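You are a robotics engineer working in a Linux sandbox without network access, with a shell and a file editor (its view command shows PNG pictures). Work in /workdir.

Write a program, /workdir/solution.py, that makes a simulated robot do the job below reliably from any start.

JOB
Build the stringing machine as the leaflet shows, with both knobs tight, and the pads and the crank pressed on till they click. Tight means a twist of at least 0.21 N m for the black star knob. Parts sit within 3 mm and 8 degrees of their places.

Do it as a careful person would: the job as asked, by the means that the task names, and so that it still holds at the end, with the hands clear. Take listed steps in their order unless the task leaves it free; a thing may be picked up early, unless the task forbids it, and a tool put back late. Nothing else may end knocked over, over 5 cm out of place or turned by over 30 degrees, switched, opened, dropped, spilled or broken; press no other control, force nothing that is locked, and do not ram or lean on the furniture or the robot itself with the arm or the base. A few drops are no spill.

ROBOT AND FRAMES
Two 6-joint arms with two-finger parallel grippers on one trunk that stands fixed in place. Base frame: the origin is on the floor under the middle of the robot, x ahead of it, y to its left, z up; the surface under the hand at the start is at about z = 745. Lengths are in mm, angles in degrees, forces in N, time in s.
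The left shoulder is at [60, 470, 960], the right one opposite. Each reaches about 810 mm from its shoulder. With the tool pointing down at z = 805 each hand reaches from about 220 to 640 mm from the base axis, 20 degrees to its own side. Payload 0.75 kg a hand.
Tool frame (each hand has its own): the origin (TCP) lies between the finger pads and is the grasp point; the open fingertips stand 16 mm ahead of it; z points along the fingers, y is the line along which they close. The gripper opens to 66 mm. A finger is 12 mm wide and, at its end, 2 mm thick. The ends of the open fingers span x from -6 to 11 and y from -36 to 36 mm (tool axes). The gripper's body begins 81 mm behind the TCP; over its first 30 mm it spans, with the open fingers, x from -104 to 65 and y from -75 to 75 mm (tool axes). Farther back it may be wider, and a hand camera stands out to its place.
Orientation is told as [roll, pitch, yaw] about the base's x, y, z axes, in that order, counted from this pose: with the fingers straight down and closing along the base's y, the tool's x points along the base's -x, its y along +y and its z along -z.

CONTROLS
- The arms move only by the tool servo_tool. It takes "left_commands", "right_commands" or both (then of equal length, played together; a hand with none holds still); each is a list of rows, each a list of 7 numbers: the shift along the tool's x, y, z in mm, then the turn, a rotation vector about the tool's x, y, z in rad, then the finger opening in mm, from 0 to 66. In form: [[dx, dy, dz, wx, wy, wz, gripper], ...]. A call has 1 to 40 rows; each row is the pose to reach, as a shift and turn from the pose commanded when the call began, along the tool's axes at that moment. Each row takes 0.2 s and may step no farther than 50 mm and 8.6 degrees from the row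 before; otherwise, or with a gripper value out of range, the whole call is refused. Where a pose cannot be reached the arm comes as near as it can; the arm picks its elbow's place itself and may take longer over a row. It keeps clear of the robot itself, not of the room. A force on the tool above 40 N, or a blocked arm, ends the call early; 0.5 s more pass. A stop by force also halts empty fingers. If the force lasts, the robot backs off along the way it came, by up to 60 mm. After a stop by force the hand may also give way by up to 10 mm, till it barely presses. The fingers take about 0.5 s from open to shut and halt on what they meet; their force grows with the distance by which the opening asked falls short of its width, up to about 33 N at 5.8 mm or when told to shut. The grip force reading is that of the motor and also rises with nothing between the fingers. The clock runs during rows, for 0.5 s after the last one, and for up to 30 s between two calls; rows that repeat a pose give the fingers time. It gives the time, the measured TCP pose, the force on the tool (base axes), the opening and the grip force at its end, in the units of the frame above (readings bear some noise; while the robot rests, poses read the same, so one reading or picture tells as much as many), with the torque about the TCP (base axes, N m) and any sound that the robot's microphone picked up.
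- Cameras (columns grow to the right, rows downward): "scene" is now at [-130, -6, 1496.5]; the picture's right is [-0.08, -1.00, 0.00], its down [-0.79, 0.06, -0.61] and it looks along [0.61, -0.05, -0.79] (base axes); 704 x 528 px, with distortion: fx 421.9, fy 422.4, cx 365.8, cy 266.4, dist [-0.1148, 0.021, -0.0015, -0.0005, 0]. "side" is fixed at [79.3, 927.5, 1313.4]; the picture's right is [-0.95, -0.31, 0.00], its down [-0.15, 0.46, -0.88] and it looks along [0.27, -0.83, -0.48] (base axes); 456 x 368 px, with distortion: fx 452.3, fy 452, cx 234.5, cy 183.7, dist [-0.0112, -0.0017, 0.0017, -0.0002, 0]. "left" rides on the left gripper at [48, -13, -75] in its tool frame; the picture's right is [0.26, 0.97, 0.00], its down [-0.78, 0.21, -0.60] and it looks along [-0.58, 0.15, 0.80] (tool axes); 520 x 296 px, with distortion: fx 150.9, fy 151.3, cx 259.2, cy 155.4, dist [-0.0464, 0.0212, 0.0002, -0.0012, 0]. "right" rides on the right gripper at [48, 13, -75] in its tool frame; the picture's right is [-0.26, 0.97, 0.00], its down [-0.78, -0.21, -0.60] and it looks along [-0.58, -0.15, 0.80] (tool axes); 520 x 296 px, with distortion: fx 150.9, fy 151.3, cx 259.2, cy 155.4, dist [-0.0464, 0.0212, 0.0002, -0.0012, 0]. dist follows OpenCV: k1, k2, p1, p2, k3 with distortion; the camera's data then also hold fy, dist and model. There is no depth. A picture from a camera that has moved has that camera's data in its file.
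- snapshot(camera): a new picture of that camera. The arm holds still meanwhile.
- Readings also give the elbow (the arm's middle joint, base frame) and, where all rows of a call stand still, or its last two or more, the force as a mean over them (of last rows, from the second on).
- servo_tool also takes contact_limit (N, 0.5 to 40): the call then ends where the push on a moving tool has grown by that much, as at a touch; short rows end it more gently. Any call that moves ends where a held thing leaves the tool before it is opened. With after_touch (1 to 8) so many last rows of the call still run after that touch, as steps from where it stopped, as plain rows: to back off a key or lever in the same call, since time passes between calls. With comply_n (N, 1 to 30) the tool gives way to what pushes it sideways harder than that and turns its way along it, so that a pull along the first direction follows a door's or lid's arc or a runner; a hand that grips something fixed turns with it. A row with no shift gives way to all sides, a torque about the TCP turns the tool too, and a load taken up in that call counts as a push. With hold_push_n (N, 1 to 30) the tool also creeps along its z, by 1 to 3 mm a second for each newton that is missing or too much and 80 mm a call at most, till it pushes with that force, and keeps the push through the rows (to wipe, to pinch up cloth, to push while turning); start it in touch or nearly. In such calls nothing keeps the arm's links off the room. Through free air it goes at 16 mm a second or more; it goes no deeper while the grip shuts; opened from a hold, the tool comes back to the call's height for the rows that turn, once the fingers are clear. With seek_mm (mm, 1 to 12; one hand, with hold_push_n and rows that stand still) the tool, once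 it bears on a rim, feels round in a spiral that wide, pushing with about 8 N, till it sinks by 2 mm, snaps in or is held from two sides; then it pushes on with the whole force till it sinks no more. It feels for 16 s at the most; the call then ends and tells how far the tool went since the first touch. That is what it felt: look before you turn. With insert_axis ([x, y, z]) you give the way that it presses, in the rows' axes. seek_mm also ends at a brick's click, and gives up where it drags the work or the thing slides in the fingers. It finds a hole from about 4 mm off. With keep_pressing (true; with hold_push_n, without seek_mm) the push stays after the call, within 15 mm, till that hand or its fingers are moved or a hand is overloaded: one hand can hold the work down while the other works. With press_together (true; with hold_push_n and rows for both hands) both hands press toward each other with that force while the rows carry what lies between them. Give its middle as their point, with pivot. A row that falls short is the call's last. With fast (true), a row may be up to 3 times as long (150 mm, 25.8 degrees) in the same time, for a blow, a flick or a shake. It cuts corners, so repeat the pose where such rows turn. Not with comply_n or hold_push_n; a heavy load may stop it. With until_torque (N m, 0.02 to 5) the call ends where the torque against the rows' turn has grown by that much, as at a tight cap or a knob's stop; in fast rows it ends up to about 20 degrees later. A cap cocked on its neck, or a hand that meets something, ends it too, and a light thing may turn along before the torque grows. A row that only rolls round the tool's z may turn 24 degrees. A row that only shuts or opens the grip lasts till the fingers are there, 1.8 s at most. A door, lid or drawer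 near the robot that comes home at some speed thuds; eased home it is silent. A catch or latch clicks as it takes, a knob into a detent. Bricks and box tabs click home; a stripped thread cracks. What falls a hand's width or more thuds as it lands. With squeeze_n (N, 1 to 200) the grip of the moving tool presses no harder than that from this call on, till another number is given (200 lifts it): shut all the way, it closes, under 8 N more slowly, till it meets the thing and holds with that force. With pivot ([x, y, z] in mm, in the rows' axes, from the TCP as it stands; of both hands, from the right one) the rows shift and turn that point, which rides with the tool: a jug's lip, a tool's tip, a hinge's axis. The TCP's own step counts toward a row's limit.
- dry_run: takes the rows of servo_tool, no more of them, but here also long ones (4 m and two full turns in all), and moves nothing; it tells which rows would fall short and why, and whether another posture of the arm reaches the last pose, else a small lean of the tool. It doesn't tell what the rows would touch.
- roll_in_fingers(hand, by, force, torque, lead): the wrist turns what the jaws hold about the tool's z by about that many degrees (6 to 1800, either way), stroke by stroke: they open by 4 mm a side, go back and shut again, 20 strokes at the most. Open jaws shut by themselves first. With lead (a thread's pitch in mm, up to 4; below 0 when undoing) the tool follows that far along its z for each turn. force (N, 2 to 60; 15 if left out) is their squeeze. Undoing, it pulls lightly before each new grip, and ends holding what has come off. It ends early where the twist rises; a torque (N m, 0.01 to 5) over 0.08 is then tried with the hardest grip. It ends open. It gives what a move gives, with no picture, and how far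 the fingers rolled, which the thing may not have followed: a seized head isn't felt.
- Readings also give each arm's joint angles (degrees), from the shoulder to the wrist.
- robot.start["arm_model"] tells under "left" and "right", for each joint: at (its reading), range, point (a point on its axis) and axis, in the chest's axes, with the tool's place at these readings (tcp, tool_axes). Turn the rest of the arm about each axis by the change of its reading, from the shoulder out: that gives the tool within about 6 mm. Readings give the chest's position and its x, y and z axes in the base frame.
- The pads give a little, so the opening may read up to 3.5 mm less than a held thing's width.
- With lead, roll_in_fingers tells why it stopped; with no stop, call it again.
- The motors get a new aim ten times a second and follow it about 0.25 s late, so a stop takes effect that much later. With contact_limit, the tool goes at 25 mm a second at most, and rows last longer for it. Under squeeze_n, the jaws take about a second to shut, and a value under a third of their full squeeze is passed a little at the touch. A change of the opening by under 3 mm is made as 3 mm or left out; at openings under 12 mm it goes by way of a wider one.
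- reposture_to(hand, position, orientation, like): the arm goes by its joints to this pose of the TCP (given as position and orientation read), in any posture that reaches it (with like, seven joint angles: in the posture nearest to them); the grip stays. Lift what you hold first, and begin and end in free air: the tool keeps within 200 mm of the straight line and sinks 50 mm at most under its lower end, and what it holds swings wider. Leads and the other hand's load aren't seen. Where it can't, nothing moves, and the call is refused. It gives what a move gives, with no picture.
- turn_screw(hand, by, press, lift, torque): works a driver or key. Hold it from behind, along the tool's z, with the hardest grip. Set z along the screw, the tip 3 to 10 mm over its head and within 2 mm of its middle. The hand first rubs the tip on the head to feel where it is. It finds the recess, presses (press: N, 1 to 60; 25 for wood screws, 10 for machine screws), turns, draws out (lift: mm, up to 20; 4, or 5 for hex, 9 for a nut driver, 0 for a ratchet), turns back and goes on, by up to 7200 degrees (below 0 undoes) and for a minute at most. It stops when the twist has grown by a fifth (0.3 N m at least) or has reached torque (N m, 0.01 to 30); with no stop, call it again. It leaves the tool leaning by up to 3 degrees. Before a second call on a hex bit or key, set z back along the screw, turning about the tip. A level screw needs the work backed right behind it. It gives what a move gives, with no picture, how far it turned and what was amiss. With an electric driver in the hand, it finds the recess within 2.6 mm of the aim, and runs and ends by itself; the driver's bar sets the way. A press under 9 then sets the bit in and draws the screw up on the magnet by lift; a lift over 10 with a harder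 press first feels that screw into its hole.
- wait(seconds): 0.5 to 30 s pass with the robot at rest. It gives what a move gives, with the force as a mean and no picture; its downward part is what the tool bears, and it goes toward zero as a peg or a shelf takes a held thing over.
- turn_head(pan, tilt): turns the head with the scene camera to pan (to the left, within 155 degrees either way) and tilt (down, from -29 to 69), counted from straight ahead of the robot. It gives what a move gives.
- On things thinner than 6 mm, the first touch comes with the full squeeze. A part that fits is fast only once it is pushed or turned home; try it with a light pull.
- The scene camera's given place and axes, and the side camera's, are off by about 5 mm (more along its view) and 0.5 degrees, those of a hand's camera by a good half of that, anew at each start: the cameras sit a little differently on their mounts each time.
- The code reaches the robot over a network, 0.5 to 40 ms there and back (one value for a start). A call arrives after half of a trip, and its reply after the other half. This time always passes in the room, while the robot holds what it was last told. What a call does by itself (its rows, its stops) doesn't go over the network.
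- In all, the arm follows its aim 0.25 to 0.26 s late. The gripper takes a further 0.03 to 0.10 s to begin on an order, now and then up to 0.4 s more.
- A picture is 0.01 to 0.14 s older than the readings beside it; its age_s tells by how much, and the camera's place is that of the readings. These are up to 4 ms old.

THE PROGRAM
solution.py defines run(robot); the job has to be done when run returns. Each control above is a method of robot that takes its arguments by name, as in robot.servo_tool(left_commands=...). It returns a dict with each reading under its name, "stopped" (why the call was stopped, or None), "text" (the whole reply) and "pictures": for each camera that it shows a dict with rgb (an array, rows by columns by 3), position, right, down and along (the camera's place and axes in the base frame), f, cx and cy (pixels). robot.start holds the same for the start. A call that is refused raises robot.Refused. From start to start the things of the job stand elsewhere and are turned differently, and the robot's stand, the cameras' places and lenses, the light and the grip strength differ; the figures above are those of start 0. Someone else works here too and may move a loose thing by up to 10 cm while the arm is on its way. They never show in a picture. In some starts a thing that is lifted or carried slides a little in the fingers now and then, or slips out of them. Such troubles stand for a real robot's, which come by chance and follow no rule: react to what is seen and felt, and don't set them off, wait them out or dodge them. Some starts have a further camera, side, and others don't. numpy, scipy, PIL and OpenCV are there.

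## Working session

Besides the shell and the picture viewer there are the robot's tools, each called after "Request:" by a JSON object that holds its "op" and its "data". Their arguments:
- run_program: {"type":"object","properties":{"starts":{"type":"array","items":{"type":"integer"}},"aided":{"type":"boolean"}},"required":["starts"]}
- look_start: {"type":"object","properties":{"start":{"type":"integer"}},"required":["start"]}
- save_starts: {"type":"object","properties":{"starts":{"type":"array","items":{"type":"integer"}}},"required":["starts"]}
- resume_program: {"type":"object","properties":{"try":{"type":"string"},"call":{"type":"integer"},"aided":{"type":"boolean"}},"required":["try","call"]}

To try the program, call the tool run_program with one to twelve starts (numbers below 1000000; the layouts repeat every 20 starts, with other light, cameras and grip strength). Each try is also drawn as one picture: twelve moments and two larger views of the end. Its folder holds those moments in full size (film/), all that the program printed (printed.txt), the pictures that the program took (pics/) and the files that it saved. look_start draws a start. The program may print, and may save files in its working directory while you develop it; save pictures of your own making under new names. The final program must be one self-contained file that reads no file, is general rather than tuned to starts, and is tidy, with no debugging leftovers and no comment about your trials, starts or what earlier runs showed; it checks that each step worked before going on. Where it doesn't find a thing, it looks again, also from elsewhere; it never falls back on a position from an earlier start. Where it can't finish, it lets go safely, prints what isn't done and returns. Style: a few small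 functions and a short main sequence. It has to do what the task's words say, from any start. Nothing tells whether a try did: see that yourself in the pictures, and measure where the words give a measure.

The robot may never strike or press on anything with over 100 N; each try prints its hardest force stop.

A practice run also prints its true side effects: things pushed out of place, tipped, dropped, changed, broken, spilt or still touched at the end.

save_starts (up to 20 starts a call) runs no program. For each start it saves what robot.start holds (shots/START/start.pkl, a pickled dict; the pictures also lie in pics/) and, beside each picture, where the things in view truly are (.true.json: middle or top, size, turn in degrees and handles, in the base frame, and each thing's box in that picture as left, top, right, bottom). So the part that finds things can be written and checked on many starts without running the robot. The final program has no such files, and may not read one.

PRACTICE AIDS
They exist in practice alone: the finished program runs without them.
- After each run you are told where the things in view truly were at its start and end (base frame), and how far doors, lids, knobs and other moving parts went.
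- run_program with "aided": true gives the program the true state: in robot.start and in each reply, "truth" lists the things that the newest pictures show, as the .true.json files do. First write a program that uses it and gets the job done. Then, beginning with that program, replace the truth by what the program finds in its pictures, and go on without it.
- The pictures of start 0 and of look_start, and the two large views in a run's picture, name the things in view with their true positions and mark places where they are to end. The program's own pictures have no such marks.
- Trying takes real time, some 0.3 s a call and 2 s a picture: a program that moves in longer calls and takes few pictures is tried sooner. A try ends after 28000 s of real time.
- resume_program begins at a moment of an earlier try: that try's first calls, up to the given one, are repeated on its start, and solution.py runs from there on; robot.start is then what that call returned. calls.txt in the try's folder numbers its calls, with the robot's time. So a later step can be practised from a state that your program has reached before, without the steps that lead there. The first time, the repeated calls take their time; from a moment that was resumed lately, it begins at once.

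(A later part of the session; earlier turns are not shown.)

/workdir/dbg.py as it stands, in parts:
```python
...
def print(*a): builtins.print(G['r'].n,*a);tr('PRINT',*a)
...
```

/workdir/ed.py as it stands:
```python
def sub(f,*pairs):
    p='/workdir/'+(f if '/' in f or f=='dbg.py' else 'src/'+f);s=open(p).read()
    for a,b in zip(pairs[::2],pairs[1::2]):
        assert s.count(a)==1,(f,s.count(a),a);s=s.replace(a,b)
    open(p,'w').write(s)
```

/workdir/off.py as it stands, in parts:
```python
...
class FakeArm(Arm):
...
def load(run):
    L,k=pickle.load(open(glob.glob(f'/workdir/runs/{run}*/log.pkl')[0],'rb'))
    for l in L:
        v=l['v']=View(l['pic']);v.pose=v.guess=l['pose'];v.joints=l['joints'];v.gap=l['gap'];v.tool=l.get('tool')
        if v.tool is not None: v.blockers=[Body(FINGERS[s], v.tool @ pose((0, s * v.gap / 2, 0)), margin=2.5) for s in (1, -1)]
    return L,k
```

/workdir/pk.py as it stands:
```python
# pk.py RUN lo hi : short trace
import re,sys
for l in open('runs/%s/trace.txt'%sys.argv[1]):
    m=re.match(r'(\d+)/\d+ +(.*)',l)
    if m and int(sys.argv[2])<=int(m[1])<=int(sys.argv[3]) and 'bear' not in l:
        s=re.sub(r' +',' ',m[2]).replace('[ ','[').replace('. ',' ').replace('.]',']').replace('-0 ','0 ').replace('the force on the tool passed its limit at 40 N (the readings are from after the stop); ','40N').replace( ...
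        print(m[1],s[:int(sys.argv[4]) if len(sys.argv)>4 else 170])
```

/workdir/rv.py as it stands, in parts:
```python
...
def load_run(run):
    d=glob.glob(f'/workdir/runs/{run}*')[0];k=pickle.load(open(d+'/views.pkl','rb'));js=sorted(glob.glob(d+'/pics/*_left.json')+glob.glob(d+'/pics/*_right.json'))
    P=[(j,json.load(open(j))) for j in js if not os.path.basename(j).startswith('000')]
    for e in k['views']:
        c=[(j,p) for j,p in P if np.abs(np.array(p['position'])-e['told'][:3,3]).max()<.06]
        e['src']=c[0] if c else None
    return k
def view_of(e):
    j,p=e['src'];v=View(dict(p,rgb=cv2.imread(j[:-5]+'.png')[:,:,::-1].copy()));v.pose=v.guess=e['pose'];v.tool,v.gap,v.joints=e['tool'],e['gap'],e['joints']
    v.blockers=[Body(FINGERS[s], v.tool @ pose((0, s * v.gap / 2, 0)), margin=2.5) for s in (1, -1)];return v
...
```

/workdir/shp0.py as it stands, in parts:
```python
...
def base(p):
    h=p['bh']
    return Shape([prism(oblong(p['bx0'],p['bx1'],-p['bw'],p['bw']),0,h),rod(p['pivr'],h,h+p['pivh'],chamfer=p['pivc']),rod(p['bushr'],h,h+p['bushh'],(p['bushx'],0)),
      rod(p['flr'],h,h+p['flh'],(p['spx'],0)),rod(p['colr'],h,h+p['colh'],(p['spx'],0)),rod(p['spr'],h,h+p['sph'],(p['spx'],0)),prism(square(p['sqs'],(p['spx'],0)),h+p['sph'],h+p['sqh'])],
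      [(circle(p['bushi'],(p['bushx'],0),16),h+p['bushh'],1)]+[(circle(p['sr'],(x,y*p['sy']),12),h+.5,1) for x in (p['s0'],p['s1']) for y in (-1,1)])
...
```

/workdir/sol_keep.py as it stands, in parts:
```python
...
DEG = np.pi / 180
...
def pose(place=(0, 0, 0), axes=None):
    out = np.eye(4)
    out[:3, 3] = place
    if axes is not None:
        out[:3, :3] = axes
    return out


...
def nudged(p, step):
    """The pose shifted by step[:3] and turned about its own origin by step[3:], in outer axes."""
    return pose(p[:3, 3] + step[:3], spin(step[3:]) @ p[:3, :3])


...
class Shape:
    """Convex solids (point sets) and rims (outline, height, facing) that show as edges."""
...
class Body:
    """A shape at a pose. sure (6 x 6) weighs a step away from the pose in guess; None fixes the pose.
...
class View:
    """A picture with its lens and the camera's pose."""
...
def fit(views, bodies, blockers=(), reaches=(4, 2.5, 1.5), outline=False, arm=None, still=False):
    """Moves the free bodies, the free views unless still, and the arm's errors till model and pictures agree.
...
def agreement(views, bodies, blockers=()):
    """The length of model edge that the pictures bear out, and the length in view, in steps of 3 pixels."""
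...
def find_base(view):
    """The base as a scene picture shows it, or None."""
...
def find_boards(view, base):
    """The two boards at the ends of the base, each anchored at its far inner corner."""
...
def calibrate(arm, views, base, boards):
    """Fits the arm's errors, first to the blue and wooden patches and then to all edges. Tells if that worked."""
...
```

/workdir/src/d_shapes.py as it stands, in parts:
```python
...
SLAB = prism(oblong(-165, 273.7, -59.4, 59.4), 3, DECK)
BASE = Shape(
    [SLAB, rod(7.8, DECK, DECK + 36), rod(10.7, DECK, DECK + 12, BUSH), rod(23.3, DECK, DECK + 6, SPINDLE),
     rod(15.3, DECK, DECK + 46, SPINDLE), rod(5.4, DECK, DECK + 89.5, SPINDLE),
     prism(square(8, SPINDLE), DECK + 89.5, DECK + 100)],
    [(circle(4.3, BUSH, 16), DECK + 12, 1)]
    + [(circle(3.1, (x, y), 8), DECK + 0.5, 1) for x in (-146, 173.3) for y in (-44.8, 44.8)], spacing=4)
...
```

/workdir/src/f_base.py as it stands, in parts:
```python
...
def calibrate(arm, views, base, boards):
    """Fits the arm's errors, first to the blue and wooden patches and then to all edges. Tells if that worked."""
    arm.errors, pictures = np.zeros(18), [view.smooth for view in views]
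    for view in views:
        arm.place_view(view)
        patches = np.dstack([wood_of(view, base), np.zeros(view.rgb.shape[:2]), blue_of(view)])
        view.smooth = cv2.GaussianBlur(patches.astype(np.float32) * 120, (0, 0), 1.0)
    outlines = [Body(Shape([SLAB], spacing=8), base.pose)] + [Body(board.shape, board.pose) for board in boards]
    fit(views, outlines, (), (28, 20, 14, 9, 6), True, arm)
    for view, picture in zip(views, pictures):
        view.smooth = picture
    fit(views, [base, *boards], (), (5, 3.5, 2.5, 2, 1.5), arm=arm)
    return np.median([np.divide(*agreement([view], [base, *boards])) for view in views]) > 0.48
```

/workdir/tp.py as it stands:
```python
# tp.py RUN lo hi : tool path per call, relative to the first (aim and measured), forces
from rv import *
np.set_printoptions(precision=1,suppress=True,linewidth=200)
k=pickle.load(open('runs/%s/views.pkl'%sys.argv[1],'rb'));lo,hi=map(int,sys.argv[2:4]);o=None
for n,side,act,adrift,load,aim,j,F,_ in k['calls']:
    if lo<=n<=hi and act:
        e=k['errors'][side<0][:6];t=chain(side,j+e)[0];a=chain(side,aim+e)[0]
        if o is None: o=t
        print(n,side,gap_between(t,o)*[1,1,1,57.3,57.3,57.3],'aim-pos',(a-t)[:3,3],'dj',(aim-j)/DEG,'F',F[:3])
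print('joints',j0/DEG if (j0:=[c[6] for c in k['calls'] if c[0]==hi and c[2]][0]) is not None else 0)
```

View /workdir/v/rv.png

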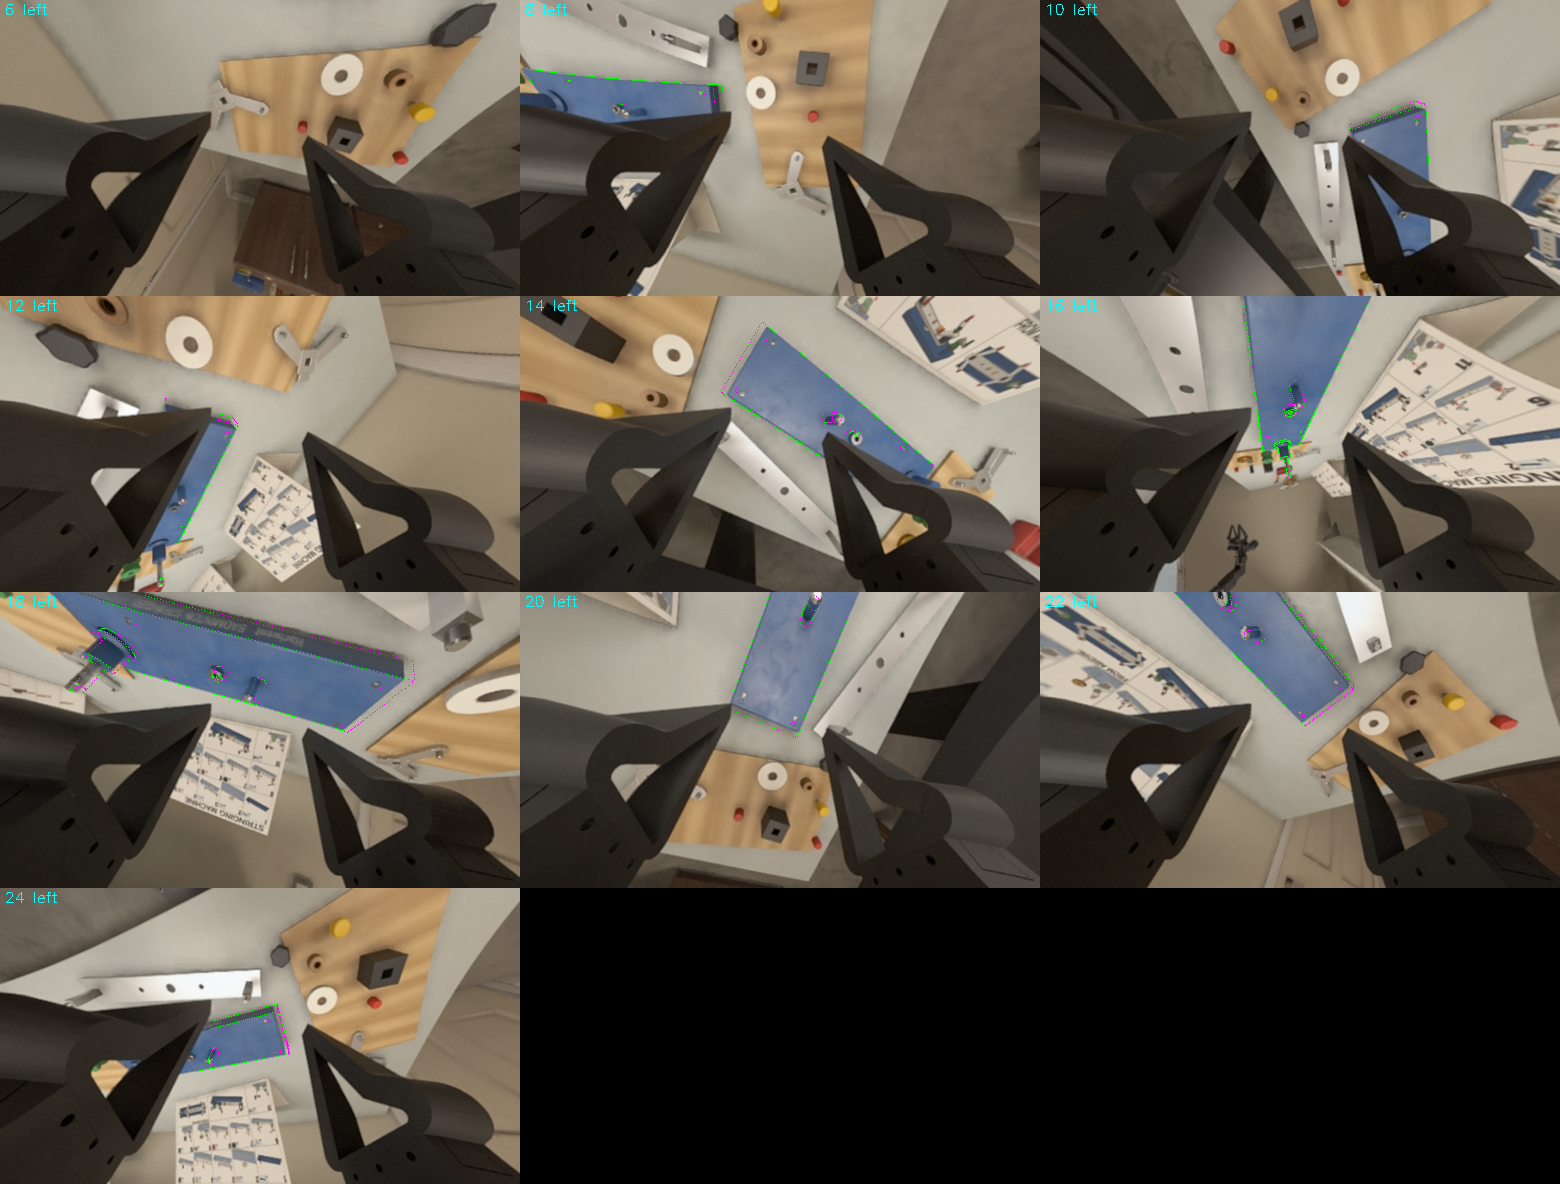

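```bash
cd /workdir && sed -n 140,202p src/b_view.py; sed -n 20,40p off.py; ls runs/039_start51/pics | head -8; cat lib.py
```

```text
        scaled = self.normal * self.view.focal / local[:, 2:]
        return np.c_[scaled, -(scaled * local[:, :2]).sum(1) / local[:, 2]] @ axes.T


def equations(found, free, tolerance, arm):
    """The normal equations of the edges for a step of each free thing and, last, of the arm's errors."""
    slots = {id(thing): slice(6 * k, 6 * k + 6) for k, thing in enumerate(free)}
    size = 6 * len(free) + (len(arm.errors) if arm else 0)
    weights, pull = np.zeros((size, size)), np.zeros(size)
    for edges in found:
        points, view = edges.points(), edges.view
        apart, trust = edges.misfit(points, tolerance)
        slopes, effect = edges.slopes(points), np.zeros((len(points), size))
        for thing, share in [(view, -1)] + [(b, edges.owner[:, None] == k) for k, b in enumerate(edges.bodies)]:
            if id(thing) in slots:
                effect[:, slots[id(thing)]] = share * np.c_[slopes, np.cross(points - thing.pose[:3, 3], slopes)]
        if arm:
            effect[:, 6 * len(free):] = effect[:, slots[id(view)]] @ arm.camera_steps(view.joints)[1]
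        weighed = effect.T * (trust * edges.weight / (0.4 + 0.4 * tolerance ** 2))
        weights, pull = weights + weighed @ effect, pull + weighed @ apart
    for thing in free:
        effect, guess = np.zeros((6, size)), thing.parent.pose @ thing.guess if thing.parent else thing.guess
        effect[:, slots[id(thing)]] = np.eye(6)
        if id(thing.parent) in slots:
            effect[:, slots[id(thing.parent)]] = -levered(guess[:3, 3] - thing.parent.pose[:3, 3])
        weighed = effect.T @ thing.sure
        weights, pull = weights + weighed @ effect, pull - weighed @ gap_between(thing.pose, guess)
    if arm:
        weights[6 * len(free):, 6 * len(free):] += np.diag(ERROR_SPREADS ** -2)
        pull[6 * len(free):] -= arm.errors * ERROR_SPREADS ** -2
    return weights, pull


def fit(views, bodies, blockers=(), reaches=(4, 2.5, 1.5), outline=False, arm=None, still=False):
    """Moves the free bodies, the free views unless still, and the arm's errors till model and pictures agree.

    Gives the covariance of all that was free.
    """
    free = [thing for thing in (*bodies, *(() if still else views)) if thing.sure is not None]
    for reach in reaches:
        found = [edges for edges in (Edges(view, bodies, blockers, outline) for view in views) if len(edges.at)]
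        for edges in found:
            edges.search(reach)
        for tolerance in (0.7 * reach, 0.5 * reach, 0.35 * reach):
            weights, pull = equations(found, free, tolerance, arm)
            step = np.linalg.solve(weights, pull)
            for k, thing in enumerate(free):
                thing.pose = nudged(thing.pose, step[6 * k:6 * k + 6])
            if arm:
                arm.correct(step[6 * len(free):], views)
    return np.linalg.inv(weights)


def agreement(views, bodies, blockers=()):
    """The length of model edge that the pictures bear out, and the length in view, in steps of 3 pixels."""
    borne, shown = 0.0, 1e-6
    for view in views:
        edges = Edges(view, bodies, blockers)
        if len(edges.at):
            edges.search(1.5)
            borne += edges.misfit(edges.points(), 1.2)[1] @ edges.weight
            shown += edges.weight.sum()
    return borne, shown
    def __init__(s,name,errors=None):
        s.name=name;s.side=1 if name=='left' else -1;s.errors=np.zeros(18) if errors is None else errors;s.guess=np.zeros(18);s.sure=np.diag(ERROR_SPREADS**-2);s.gap=66
def load(run):
    L,k=pickle.load(open(glob.glob(f'/workdir/runs/{run}*/log.pkl')[0],'rb'))
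    for l in L:
        v=l['v']=View(l['pic']);v.pose=v.guess=l['pose'];v.joints=l['joints'];v.gap=l['gap'];v.tool=l.get('tool')
        if v.tool is not None: v.blockers=[Body(FINGERS[s], v.tool @ pose((0, s * v.gap / 2, 0)), margin=2.5) for s in (1, -1)]
    return L,k
000_left.json
000_left.png
000_right.json
000_right.png
000_scene.json
000_scene.png
000_side.json
000_side.png
import glob,os
for _f in sorted(glob.glob('/workdir/src/*.py')): exec(compile(open(_f).read(),_f,'exec'))
import pickle,time
np.set_printoptions(precision=2,suppress=True,linewidth=170)
```

```bash
cd /workdir && ls runs/039_start51/pics | sed -n 9,14p; cat > t24.py <<'E'
from rv import *
np.set_printoptions(precision=1,suppress=True,linewidth=200)
def calib_data(run):
    d=glob.glob(f'/workdir/runs/{run}*')[0];k=load_run(run)
    j=sorted(glob.glob(d+'/pics/*_scene.json'))[1];sv=View(dict(json.load(open(j)),rgb=cv2.imread(j[:-5]+'.png')[:,:,::-1].copy()))
    out={}
    for h in ('left','right'):
        E=[e for e in k['views'] if e['hand']==h and e['src']][:10];out[h]=[view_of(e) for e in E]
    return sv,out,k
def share(V,B): return np.median([np.divide(*agreement([v],B)) for v in V]),np.divide(*agreement(V,B))
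if __name__=='__main__':
  for run in sys.argv[1:]:
    t0=time.time();sv,VV,k=calib_data(run);base=find_base(sv);boards=find_boards(sv,base);b0=[b.pose.copy() for b in boards];o=run[-2:]+' '
    for h in VV:
        a=FakeArm(h);ok=calibrate(a,VV[h],base,boards)
        o+=' | %s all %.2f base %.2f foot %s moved %s'%(ok,share(VV[h],[base,*boards])[0],share(VV[h],[base])[1],a.errors[6:9],(boards[h=='right'].pose-b0[h=='right'])[:2,3])
    print(o,'%.0fs'%(time.time()-t0),flush=True)
E
(python t24.py 039_start51 039_start44 039_start56 039_start57 039_start58 039_start47 039_start48 039_start43 039_start49 039_start50 > a.txt & python t24.py 036_start52 036_start53 036_start54 036_start55 036_start59 028_start41 028_start42 028_start45 028_start46 028_start51 >b.txt; wait); cat a.txt b.txt
```

```text
005_scene.json
005_scene.png
008_left.json
008_left.png
011_left.json
011_left.png
51  | True all 0.63 base 0.55 foot [-4.7 -7.8  0.4] moved [-3.2  0.8] | True all 0.71 base 0.72 foot [10.4 -4.9  0.3] moved [-1.3 -3.2] 3s
44  | True all 0.74 base 0.76 foot [ 4.4 -5.   0.3] moved [-1.2  1.8] | True all 0.75 base 0.72 foot [13.2 -1.  -1.9] moved [-0.5  1. ] 4s
56  | True all 0.71 base 0.76 foot [ -5.2 -11.4  -0.1] moved [-1.2  2.1] | True all 0.69 base 0.71 foot [  2.5 -14.5  -0.2] moved [2.6 0.6] 4s
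57  | True all 0.76 base 0.76 foot [-5.1 -2.3  2.6] moved [-0.8  0.5] | True all 0.72 base 0.73 foot [-5.4 -1.9 -0.4] moved [-1.  -0.2] 4s
58  | True all 0.73 base 0.72 foot [-22.8  -5.7  -1. ] moved [1.1 7.2] | True all 0.74 base 0.73 foot [-9.7 -7.9 -1.9] moved [ 2.  -0.1] 4s
47  | True all 0.79 base 0.79 foot [ 0.6 23.5  1.9] moved [-0.3 -3.3] | True all 0.75 base 0.73 foot [-4.1 15.7 -0.5] moved [-1.8 -2.8] 4s
48  | True all 0.79 base 0.79 foot [ 7.4 -1.5  1. ] moved [-2.3 -8.4] | True all 0.76 base 0.75 foot [ 3.1 -0.1 -0.1] moved [-0.4  2.9] 3s
43  | True all 0.78 base 0.78 foot [-4.3  0.3  0.3] moved [ 0.2 -2.5] | True all 0.73 base 0.72 foot [-7.5 -0.3  0.1] moved [0.2 1.5] 2s
49  | True all 0.78 base 0.77 foot [-13.2   9.1   2.1] moved [-0.8  8.2] | True all 0.75 base 0.73 foot [-11.1   7.3   0.3] moved [ 2.5 -5.2] 2s
50  | True all 0.69 base 0.63 foot [10.2 13.2  2.2] moved [2.4 5.7] | True all 0.73 base 0.74 foot [-14.6  17.5   0.4] moved [ 9.3 -3.4] 2s
52  | True all 0.76 base 0.77 foot [4.  7.1 1.9] moved [-0.7 -0.3] | True all 0.74 base 0.72 foot [-3.2  6.9  0.6] moved [-0.3  0.2] 4s
53  | True all 0.69 base 0.71 foot [-6.8 13.7  1.3] moved [-1.3  3. ] | True all 0.71 base 0.70 foot [-14.9  12.6  -3.5] moved [11.6 -2.7] 4s
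54  | True all 0.75 base 0.76 foot [-6.7 15.1  1.1] moved [ 0.4 -0.1] | True all 0.72 base 0.73 foot [-13.6  10.   -1.2] moved [-1.1 -0.7] 3s
55  | True all 0.74 base 0.75 foot [14.1 -7.2  2.6] moved [ 3. -3.] | True all 0.75 base 0.75 foot [ 11.6 -13.7   1.6] moved [2.9 6. ] 4s
59  | True all 0.75 base 0.79 foot [ 7.2 14.8 -0.2] moved [-2.   4.4] | True all 0.73 base 0.74 foot [-3.9 14.6  0.4] moved [ 8.3 -2. ] 5s
41  | True all 0.70 base 0.73 foot [-7.8  0.8 -0.8] moved [3.5 5.1] | True all 0.76 base 0.74 foot [-1.4  0.8 -0. ] moved [ 3.1 -1.4] 4sTraceback (most recent call last):
  File "/workdir/t24.py", line 13, in <module>
    t0=time.time();sv,VV,k=calib_data(run);base=find_base(sv);boards=find_boards(sv,base);b0=[b.pose.copy() for b in boards];o=run[-2:]+' '
                           ~~~~~~~~~~^^^^^
  File "/workdir/t24.py", line 4, in calib_data
    d=glob.glob(f'/workdir/runs/{run}*')[0];k=load_run(run)
                                              ~~~~~~~~^^^^^
  File "/workdir/rv.py", line 4, in load_run
    d=glob.glob(f'/workdir/runs/{run}*')[0];k=pickle.load(open(d+'/views.pkl','rb'));js=sorted(glob.glob(d+'/pics/*_left.json')+glob.glob(d+'/pics/*_right.json'))
                                                          ~~~~^^^^^^^^^^^^^^^^^^^^^
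FileNotFoundError: [Errno 2] No such file or directory: '/workdir/runs/028_start42/views.pkl'
```

```bash
cd /workdir && python - <<'E'
from ed import sub
sub('f_base.py','''    outlines = [Body(Shape([SLAB], spacing=8), base.pose)] + [Body(board.shape, board.pose) for board in boards]
    fit(views, outlines, (), (28, 20, 14, 9, 6), True, arm)
''','''    slab = Body(Shape([SLAB], spacing=8), base.pose)
    fit(views, [slab] + [Body(board.shape, board.pose) for board in boards], (), (28, 20, 14), True, arm)
    fit(views, [slab, *boards], (), (20, 14, 14, 9, 6, 4), True, arm)
''')
E
(python t24.py 039_start51 039_start44 039_start56 039_start57 039_start58 039_start47 039_start48 039_start43 > a.txt & python t24.py 039_start49 039_start50 036_start52 036_start53 036_start54 036_start55 036_start59 028_start41 >b.txt; wait); cat a.txt b.txt
```

```text
51  | True all 0.75 base 0.76 foot [-6.8  1.1 -0.1] moved [-4.4  9.9] | True all 0.71 base 0.73 foot [11.1 -5.  -0.3] moved [-1.2 -3.3] 10s
44  | True all 0.75 base 0.76 foot [ 4.2 -5.   0.4] moved [-1.3  1.9] | True all 0.75 base 0.72 foot [13.3 -1.  -1.9] moved [-0.6  1. ] 9s
56  | True all 0.71 base 0.76 foot [ -5.3 -11.4  -0.1] moved [-1.2  2.1] | True all 0.69 base 0.71 foot [  2.5 -14.5  -0.2] moved [2.6 0.6] 6s
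57  | True all 0.76 base 0.76 foot [-5.1 -2.3  2.6] moved [-0.8  0.5] | True all 0.72 base 0.73 foot [-5.4 -1.9 -0.4] moved [-0.9 -0.2] 11s
58  | True all 0.75 base 0.76 foot [-22.   -4.9  -0.3] moved [1.  8.2] | True all 0.74 base 0.73 foot [-9.6 -7.9 -1.9] moved [ 2.  -0.1] 10s
47  | True all 0.79 base 0.79 foot [ 0.6 23.5  1.9] moved [-0.3 -3.3] | True all 0.75 base 0.73 foot [-3.4 15.8 -0.9] moved [-1.8 -2.8] 13s
48  | True all 0.79 base 0.79 foot [ 7.4 -1.5  1. ] moved [-2.3 -8.4] | True all 0.76 base 0.75 foot [ 3.2 -0.1 -0.1] moved [-0.4  2.9] 8s
43  | True all 0.78 base 0.77 foot [-4.6 -0.2  0.7] moved [ 0.1 -2.5] | True all 0.74 base 0.73 foot [-7.4 -0.3 -0. ] moved [0.2 1.4] 5s
49  | True all 0.78 base 0.77 foot [-13.3   9.1   2. ] moved [-0.8  8.2] | True all 0.76 base 0.73 foot [-11.1   7.3   0.3] moved [ 2.5 -5.2] 11s
50  | True all 0.75 base 0.78 foot [11.  16.3  2.7] moved [2.2 8.9] | True all 0.74 base 0.75 foot [-14.2  17.8  -0.4] moved [ 9.4 -3.5] 9s
52  | True all 0.76 base 0.77 foot [0.2 9.2 2.1] moved [-0.9  0.1] | True all 0.74 base 0.73 foot [-2.9  6.9  1. ] moved [-0.3  0.2] 6s
53  | True all 0.68 base 0.71 foot [-7.3 13.9  1.1] moved [-1.3  3.1] | True all 0.71 base 0.70 foot [-14.8  12.6  -3.3] moved [11.6 -2.7] 11s
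54  | True all 0.75 base 0.76 foot [-6.9 14.9  1. ] moved [ 0.3 -0.1] | True all 0.72 base 0.73 foot [-13.6  10.1  -1.1] moved [-1.1 -0.8] 10s
55  | True all 0.74 base 0.75 foot [14.1 -7.1  2.7] moved [ 3. -3.] | True all 0.75 base 0.75 foot [ 11.6 -13.6   1.6] moved [2.8 6. ] 13s
59  | True all 0.75 base 0.78 foot [ 6.4 14.8 -0.3] moved [-2.4  4.4] | True all 0.73 base 0.74 foot [-3.6 14.6  0.5] moved [ 8.2 -2. ] 6s
41  | True all 0.70 base 0.73 foot [-7.7  0.8 -0.8] moved [3.5 5.1] | True all 0.76 base 0.74 foot [-1.4  0.8  0.1] moved [ 3.1 -1.4] 6s
```

```bash
cd /workdir && cat > t25.py <<'E'
from t24 import *
rng=np.random.default_rng(1)
for run in sys.argv[1:]:
    t0=time.time();sv,VV,k=calib_data(run);base=find_base(sv);B=find_boards(sv,base);o=run[-2:]+' '
    for rep in range(3):
        def jig(p): return nudged(p,np.r_[rng.normal(0,7,2),0,0,0,rng.normal(0,.7)*DEG])
        b=Body(BASE,jig(base.pose));boards=[Body(x.shape,jig(x.pose),x.sure) for x in B]
        for h in VV:
            a=FakeArm(h);ok=calibrate(a,VV[h],b,boards);o+=' %.2f'%share(VV[h],[b])[1]
        o+=' |'
    print(o,'%.0fs'%(time.time()-t0),flush=True)
E
export OMP_NUM_THREADS=1 OPENBLAS_NUM_THREADS=1;(python t25.py 039_start51 039_start44 039_start56 039_start57 039_start58 039_start47 039_start48 039_start43 > a.txt & python t25.py 039_start49 039_start50 036_start52 036_start53 036_start54 036_start55 036_start59 028_start41 >b.txt; wait); cat a.txt b.txt
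```

```text
51  0.76 0.73 | 0.76 0.73 | 0.76 0.74 | 5s
44  0.76 0.72 | 0.76 0.72 | 0.76 0.72 | 5s
56  0.76 0.71 | 0.75 0.71 | 0.76 0.71 | 5s
57  0.76 0.73 | 0.75 0.73 | 0.76 0.73 | 5s
58  0.76 0.73 | 0.76 0.73 | 0.47 0.73 | 5s
47  0.79 0.73 | 0.79 0.73 | 0.79 0.73 | 5s
48  0.79 0.75 | 0.79 0.75 | 0.79 0.75 | 5s
43  0.78 0.73 | 0.78 0.73 | 0.77 0.73 | 5s
49  0.77 0.73 | 0.77 0.73 | 0.77 0.73 | 5s
50  0.47 0.75 | 0.78 0.75 | 0.78 0.75 | 5s
52  0.77 0.73 | 0.77 0.73 | 0.77 0.73 | 5s
53  0.71 0.70 | 0.71 0.70 | 0.71 0.70 | 5s
54  0.76 0.73 | 0.76 0.73 | 0.76 0.74 | 5s
55  0.75 0.75 | 0.75 0.75 | 0.75 0.75 | 5s
59  0.78 0.74 | 0.78 0.74 | 0.79 0.74 | 5s
41  0.43 0.74 | 0.73 0.74 | 0.73 0.74 | 5s
```

```bash
cd /workdir && python pk.py 039_start48 90 260 170 | grep -v "every row"; python tp.py 039_start58 126 143 | cut -c1-150
```

```text
90 lower True [-0.4 0.1 0.8 0.1 0.2 -0.6] F[-1.7 1.3 5.8]
96 gauge ring 1.4 [0.6 -0.3 0 0 0 0.1] m 0.74 T[-4.4 -0.1 0.3] y-72 t0
96 ===== bar
105 take bar left True merit 0.58 lean 20 open 66 gap 48.0 [277.5 -8.1 786 ]
106 > stop 3 (left hand): the held thing left the tool; 
106 PRINT trying again: the bar slipped out of the left hand
118 found 4 views [('bar', 283, -11, 786, 0.75)] missing []
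146 take bar right True merit 0.75 lean 30 open 66 gap 48.0 [283.2 -10.8 785.9]
157 peck [0 0.5 0 ]/0 T[-3.8 0.1 -1.1] y-120 t1 bar 0.0 lean 29 set [-0.2 0.6] end [1 3.3] lv 24 3.3
159 > stop 3 (right hand): 40N
159 PRINT trying again: the right arm was stopped on its way
161 > stop 4 (right hand): 40N
161 PRINT trying again: the right arm was stopped on its way
163 > stop 4 (right hand): 40N
163 PRINT trying again: the right arm was stopped on its way
165 > stop 4 (right hand): 40N
165 PRINT trying again: the right arm was stopped on its way
167 > stop 4 (right hand): 40N
167 PRINT trying again: the right arm was stopped on its way
169 > stop 4 (right hand): 40N
169 PRINT trying again: the right arm was stopped on its way
171 > stop 4 (right hand): 40N
171 PRINT trying again: the right arm was stopped on its way
181 put [-0.2 2.2 1.6]/12 T[-3.2 -2 0.3] y-90 t12 bar 0.0 [283.2 -10.8 744.9] [0 0 1]
187 inspect bar 0.72 True [283.3 -9 786 ] [0 0 1] T[-4 -0.9 0 ] y-89 t0
202 take bar left True merit 0.62 lean 19 open 66 gap 48.0 [282.8 -7.8 786 ]
208 peck [0.2 -0.6 -2.3]/0 T[-3.3 -1.3 -2.3] y-90 t0 bar 0.0 lean 19 set [-0.8 -0.1] end [0.5 -0.2] lv 22 3.8
215 peck [0.1 -0.5 -4.4]/1 T[-4.5 -1.1 0.1] y-90 t1 bar 0.0 lean 20 set [0.3 0 ] end [-0.2 -0.6] lv 23 -7.2
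216 lower True [-0.4 -0.9 0.8 -0.2 -0.2 -0.5] F[0.3 1.7 0.3]
222 gauge bar 0.7 [0.3 -0.5 0 0 0 -0.3] m 0.78 T[-5.2 -1.3 0.3] y-90 t0
222 ===== pin
226 gauge bar 1.2 [0.2 -0.3 0 0 0 -0.2] m 0.73 T[-5.5 -1.5 0.3] y-90 t0
236 take pin left True merit 0.62 lean 10 open 38 gap 18.0 [365 286 766]
246 peck [0.4 -0.2 0 ]/0 T[-5.2 -0.4 -0.6] y168 t1 bar -0.3 lean 10 set [0.6 0 ] end [0.3 -0.1] lv 22 -6.2
248 lower True [0.3 0 1.3 -0.2 -0.2 -0.1] F[-6.1 6.7 3.7]
254 gauge pin 0.1 [0.2 -0.1 0 0 0 0 ] m 0.70 T[-4.5 -0.5 0.6] y168 t0
254 ===== tower
126 1 [0. 0. 0. 0. 0. 0.] aim-pos [ 4.2 -1.6  5.7] dj [-0.2 -0.3 -0.6  0.3 -0.  -0.1] F [-1.2  1.4  3.8]
128 1 [  1.5  -0.5 -40.2  -0.   -0.    0.4] aim-pos [ 2.8 -1.4  5. ] dj [-0.2 -0.4 -0.1  0.7 -0.2 -1. ] F [-0.6 -0.3  3.9]
129 1 [ 14.1   2.6 -40.4   0.    0.4  -7. ] aim-pos [ 8.9 -1.8  9.5] dj [-0.4 -0.5 -1.   0.1 -0.2 -0.3] F [-10.8   6.2   2.5]
130 1 [ 27.1   6.3 -40.4  -0.2   0.3 -14.7] aim-pos [ 9.9 -1.8  9.6] dj [-0.5 -0.3 -1.3  0.   0.1 -0.4] F [-9.6  6.1  1.8]
131 1 [ 41.3   9.9 -40.7  -0.6   0.1 -22.7] aim-pos [10.2 -1.4 10.1] dj [-0.5 -0.2 -1.7 -0.1  0.5 -0.3] F [-10.5   6.2   2.4]
132 1 [ 54.5  12.9 -40.9  -0.7   0.2 -30.2] aim-pos [ 9.4 -0.5 10.4] dj [-0.5 -0.5 -1.1  0.  -0.  -0.3] F [-12.4   5.8   2.4]
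133 1 [ 56.5  14.6 -39.3  -0.4  -0.3 -29.9] aim-pos [ 0.5 -4.7  4.7] dj [ 0.2 -0.2 -0.6  0.5  0.2 -0.6] F [ 1.5 -0.4  4.1]
134 1 [ 56.5  12.9 -40.5  -0.8   0.1 -30.1] aim-pos [-0.4 -3.8  4.4] dj [ 0.3 -0.5  0.1  0.3 -0.3 -0.4] F [ 2.9 -0.1  3.4]
135 1 [ 54.6  15.3 -41.6  -0.4  -0.  -29.9] aim-pos [-0.1 -5.3  4.1] dj [ 0.3 -0.1 -0.6  0.5  0.2 -0.6] F [ 3.4 -0.7  3. ]
136 1 [ 55.8  14.3 -42.2  -0.8  -0.  -30. ] aim-pos [-1.  -5.   4.8] dj [ 0.5 -0.3 -0.3  0.1  0.2 -0.2] F [ 4.  -1.   4.3]
137 1 [ 53.6  14.1 -42.3  -0.4   0.3 -30.3] aim-pos [ 0.9 -5.   5.2] dj [ 0.3 -0.3 -0.4  0.6 -0.1 -0.5] F [-3.   3.3  4.8]
138 1 [ 55.2  13.7 -41.1  -0.6   0.  -30.1] aim-pos [-0.1 -4.8  4.3] dj [ 0.3 -0.3 -0.3  0.5 -0.1 -0.5] F [ 2.4 -0.8  2.9]
139 1 [ 54.5  13.9 -41.8  -0.5   0.2 -30.1] aim-pos [ 0.5 -5.   5. ] dj [ 0.3 -0.3 -0.3  0.6 -0.1 -0.5] F [-1.2  2.5  4.7]
140 1 [ 53.9  12.8 -41.6  -0.9   0.2 -30.3] aim-pos [ 1.1 -3.9  4.7] dj [ 0.3 -0.3 -0.4  0.  -0.1 -0. ] F [ 1.8 -1.   4.3]
141 1 [ 53.6  12.9 -41.9  -0.9   0.2 -30.4] aim-pos [ 1.4 -4.   5. ] dj [ 0.3 -0.3 -0.4 -0.  -0.1  0.1] F [-2.3  1.9  3.9]
142 1 [ 53.6  12.9 -42.   -0.9   0.2 -30.4] aim-pos [ 1.4 -4.   5.1] dj [ 0.3 -0.3 -0.5 -0.  -0.   0.1] F [-1.   2.7  4. ]
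143 1 [ 52.2  13.   -4.4  -1.    0.6 -30.7] aim-pos [ 7.  -7.5 25.6] dj [ 0.3 -2.  -1.3 -0.1  0.1  0.5] F [ 0.4  0.4 -6.4]
joints [ 32.3  38.3  76.4  19.7  57.9 -73.2]
```

```bash
cd /workdir && python tp.py 039_start48 150 173 | cut -c1-150; python pk.py 039_start48 254 1230 150 | grep -v "every row" | grep -E "gauge|take|put|PRINT|inspect|found|>|straight"
```

```text
150 -1 [0. 0. 0. 0. 0. 0.] aim-pos [ 6.1  5.  22.4] dj [-0.1 -1.4 -0.8 -0.1 -0.6  0.4] F [ 0.4  2.2 -2. ]
151 -1 [-2.2  3.3 -3.7  0.1 -0.   0.1] aim-pos [ 2.   6.2 22.1] dj [ 0.1 -1.7 -0.2  0.4 -0.7 -0.6] F [ 1.2  0.7 -2.2]
152 -1 [-1.9 -0.2 -6.4 -0.3  0.4  0.1] aim-pos [ 2.6  8.7 26.4] dj [ 0.2 -1.9 -0.5  0.2 -1.  -0.4] F [ 1.8  1.7 -3.7]
153 -1 [-1.  -0.1 -6.6 -0.2  0.1  0.2] aim-pos [ 2.1  9.5 29.3] dj [ 0.3 -2.  -0.7  0.2 -0.7 -0.1] F [-4.9 -5.5 -5.2]
154 -1 [-2.5  1.1 -7.1 -0.2  0.   0.1] aim-pos [ 3.6  8.9 31.9] dj [ 0.1 -2.1 -0.9  0.5 -0.5 -0.6] F [ 5.   5.9 -4.9]
155 -1 [-1.4  0.1 -6.3  0.1  0.2 -0.1] aim-pos [ 2.9 10.1 32.9] dj [ 0.3 -2.  -1.4  0.2 -0.1 -0.4] F [ 2.2  2.1 -4.6]
156 -1 [-1.2  2.4 -2.7  0.2 -0.2  0.2] aim-pos [ 3.6  9.5 33.3] dj [ 0.1 -2.1 -1.2  0.4 -0.3 -0.4] F [ 6.2  9.8 -5.5]
157 -1 [ 0.1  5.1 -6.   1.  -0.7  0.4] aim-pos [ 2.7  7.4 21.6] dj [ 0.2 -1.3 -0.7  0.2 -0.7 -0.1] F [ 0.9  0.2 -1.4]
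158 -1 [-0.1  5.1  1.8  0.2 -0.2  0.7] aim-pos [ 6.8 14.6 83.7] dj [ 0.2 -6.  -1.8  0.1 -0.4  0.6] F [ 15.6  19.6 -22.2]
159 -1 [-3.   0.1 -4.9 -1.5  0.8  0.3] aim-pos [ 6.3  9.1 39.3] dj [ 0.  -2.6 -1.3  0.1 -0.4  0. ] F [-3.3 -4.8 -3.3]
161 -1 [-9.7 -7.2 -4.1 -3.8  2.6  0.4] aim-pos [ 6.2  9.  38.2] dj [ 0.  -2.6 -1.2  0.1 -0.3  0. ] F [-2.8 -3.9 -0.3]
163 -1 [-14.5 -12.2  -2.3  -5.4   3.6   0.6] aim-pos [ 6.1  8.8 37.5] dj [ 0.  -2.6 -1.2  0.1 -0.3  0. ] F [ 0.4  1.4 -1.4]
165 -1 [-18.8 -17.5  -0.2  -6.9   4.8   0.8] aim-pos [ 6.   8.7 36.8] dj [ 0.  -2.6 -1.2  0.1 -0.3  0. ] F [-2.9 -3.7 -0.1]
167 -1 [-25.8 -25.5   0.7  -9.4   6.6   1.1] aim-pos [ 5.8  8.5 35.7] dj [ 0.  -2.5 -1.2  0.1 -0.2  0. ] F [-7.  -8.8 -1.7]
169 -1 [-32.1 -32.7   2.1 -11.4   8.2   1.3] aim-pos [ 5.6  8.4 34.7] dj [ 0.  -2.5 -1.2  0.1 -0.2  0. ] F [ 3.6  4.9 -1.9]
171 -1 [-39.1 -40.2   4.1 -13.6   9.6   1.6] aim-pos [ 5.4  8.2 33.7] dj [ 0.  -2.5 -1.2  0.1 -0.2  0. ] F [ 0.4  2.1 -2.7]
173 -1 [-153.4  -73.   -39.5    0.5    2.    29.3] aim-pos [ 4.  12.3 31.1] dj [ 0.3 -2.9 -0.9  0.2 -0.1 -0.2] F [  9.2  11.6 -13.7]
joints [ 57.5  32.5  99.9  38.2  29.4 -60.1]
254 gauge pin 0.1 [0.2 -0.1 0 0 0 0 ] m 0.70 T[-4.5 -0.5 0.6] y168 t0
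268 take tower left True merit 0.78 lean 0 open 58 gap 39.4 [399.5 466.6 776.5]
275 > the left : [-1.6, 0.5, -53.1] stop 3 (left hand): sank; 
288 gauge tower -0.1 [0 -0.6 0 0 0 -0.1] m 0.74 T[-4.5 -0.3 -0.2] y0 t0
300 take tower right True merit 0.81 lean 10 open 58 gap 39.1 [399.3 -398.9 776.5]
317 gauge tower 0.7 [0.2 -0.1 0 0 0 -0.3] m 0.64 T[-4.8 -0.4 -0.3] y0 t0
325 inspect fork 0.62 False [618.7 404.1 762.1] [0.1 0 1 ] T[-4.5 -1.9 -2.1] y149 t6
339 take fork left True merit 0.76 lean 15 open 66 gap 55.2 [619.1 403.6 760.5]
357 gauge fork 0.7 [0.3 -0.3 0 0 0 -0.7] m 0.69 T[-5.2 -0.6 0.2] y-90 t0
368 take fork right True merit 0.69 lean 0 open 66 gap 55.2 [531.3 -298.5 765 ]
383 gauge fork 1.7 [0.1 0.2 0 0 0 0.8] m 0.57 T[-4.3 -0.9 0.2] y90 t0
389 gauge fork 1.4 [0.4 -0.3 0 0 0 -0.7] m 0.67 T[-4.7 -0.4 0.3] y-91 t0
407 take knob left True merit 0.70 lean 19 open 46 gap 27.0 [233.8 429.1 756 ]
433 gauge knob 7.3 [0 -0.5 7.3 0 0 -0.1] m 0.58 T[-4.6 -0.2 0.7] y-93 t0
497 > stop 3 (left hand): the torque grew by the amount asked; 
515 > stop 3 (left hand): the torque grew by the amount asked; 
532 gauge knob 0.2 [0.1 0.3 0 0 0 27.4] m 0.61 T[-4.2 -0.4 1.1] y-127 t0
537 gauge fork 2.3 [0.4 0.3 0 0 0 0.8] m 0.63 T[-4.5 -1.2 0.2] y86 t0
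552 take knob right True merit 0.58 lean 0 open 46 gap 26.7 [395.8 -330 765 ]
575 gauge knob 7.4 [-0.2 -0.1 7.4 0 0 0.6] m 0.61 T[-4.6 -1.4 0.6] y26 t0
643 > stop 8 (right hand): the torque grew by the amount asked; 
666 gauge knob 0.1 [-0.2 -0.2 0 0 0 10.2] m 0.26 T[-8.3 -1 1.1] y-3 t0
670 gauge fork 0.7 [-0.2 0.6 0 0 0 -0.3] m 0.60 T[-4.5 -1.1 0.3] y82 t0
683 inspect pad 0.75 False [215.7 -429.5 752 ] [-0.9 -0.4 0 ] T[-4.5 -0.3 2 ] y114 t90
694 > heard: thud, thud
695 take pad right False merit 0.00 lean 31 open 36 gap 35.6 [215.7 -429.5 752 ]
707 PRINT trying again: the pad is no longer where it was
711 found 2 views [('pad', 239, -282, 768, 0.7)] missing []
716 gauge fork 0.4 [-0.1 0.2 0 0 0 -0.5] m 0.66 T[-5.2 -1 0.2] y82 t0
724 inspect pad 0.58 True [238.6 -279.8 764 ] [0 0 1] T[-4.3 -1.1 0 ] y-165 t0
845 take pad right True merit 0.59 lean 20 open 36 gap 17.1 [238.9 -280.1 764 ]
861 > heard: snap
872 gauge pad 0.8 [0.4 0.4 0 0 0 0 ] m 0.67 T[-4.5 -1.2 1.1] y128 t0
876 gauge fork 1.7 [0 0.5 0 0 0 -0.5] m 0.62 T[-4.6 -0.9 0.2] y81 t0
897 take pad right False merit 0.02 lean 20 open 36 gap 36.0 [238.3 -279.9 764 ]
907 PRINT trying again: the pad is no longer where it was
919 found 4 views [] missing ['pad']
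933 found 7 views [] missing ['pad']
966 found 15 views [] missing ['pad']
997 found 15 views [] missing ['pad']
1003 gauge fork 1.5 [-0.1 0.5 0 0 0 -0.5] m 0.61 T[-4.8 -1.7 0.2] y82 t0
1060 take pad left True merit 0.72 lean 0 open 36 gap 16.7 [347.9 382.4 764 ]
1067 put [0.4 -0.6 0.1]/0 T[-5.4 -2.6 -0.2] y-136 t0 bar -7.9 [301 115 745] [0 0 1]
1073 inspect pad 0.67 True [299.3 114 755 ] [0 0 1] T[-4.1 -1.8 0 ] y-136 t0
1116 take pad right True merit 0.54 lean 29 open 36 gap 16.7 [298.4 111.5 755 ]
1160 > heard: snap
1171 gauge pad 0.1 [-0.1 -0.7 0 0 0 0.2] m 0.67 T[-4.5 -0.4 1.1] y178 t0
1177 gauge fork 0.2 [0.4 0 0 0 0 -2.2] m 0.70 T[-5.1 -0.4 0.3] y-98 t0
1190 take pad left True merit 0.72 lean 0 open 36 gap 16.7 [380.8 383 764 ]
1209 > heard: snap
1220 gauge pad 1.6 [0.5 0.3 0 0 0 0 ] m 0.64 T[-3.7 -0.4 1 ] y-115 t0
1224 gauge fork 0.6 [0.4 -0.1 0 0 0 -2.1] m 0.64 T[-4.5 -0.4 0.2] y-99 t0
1224 PRINT trying again: no pad could be taken
```

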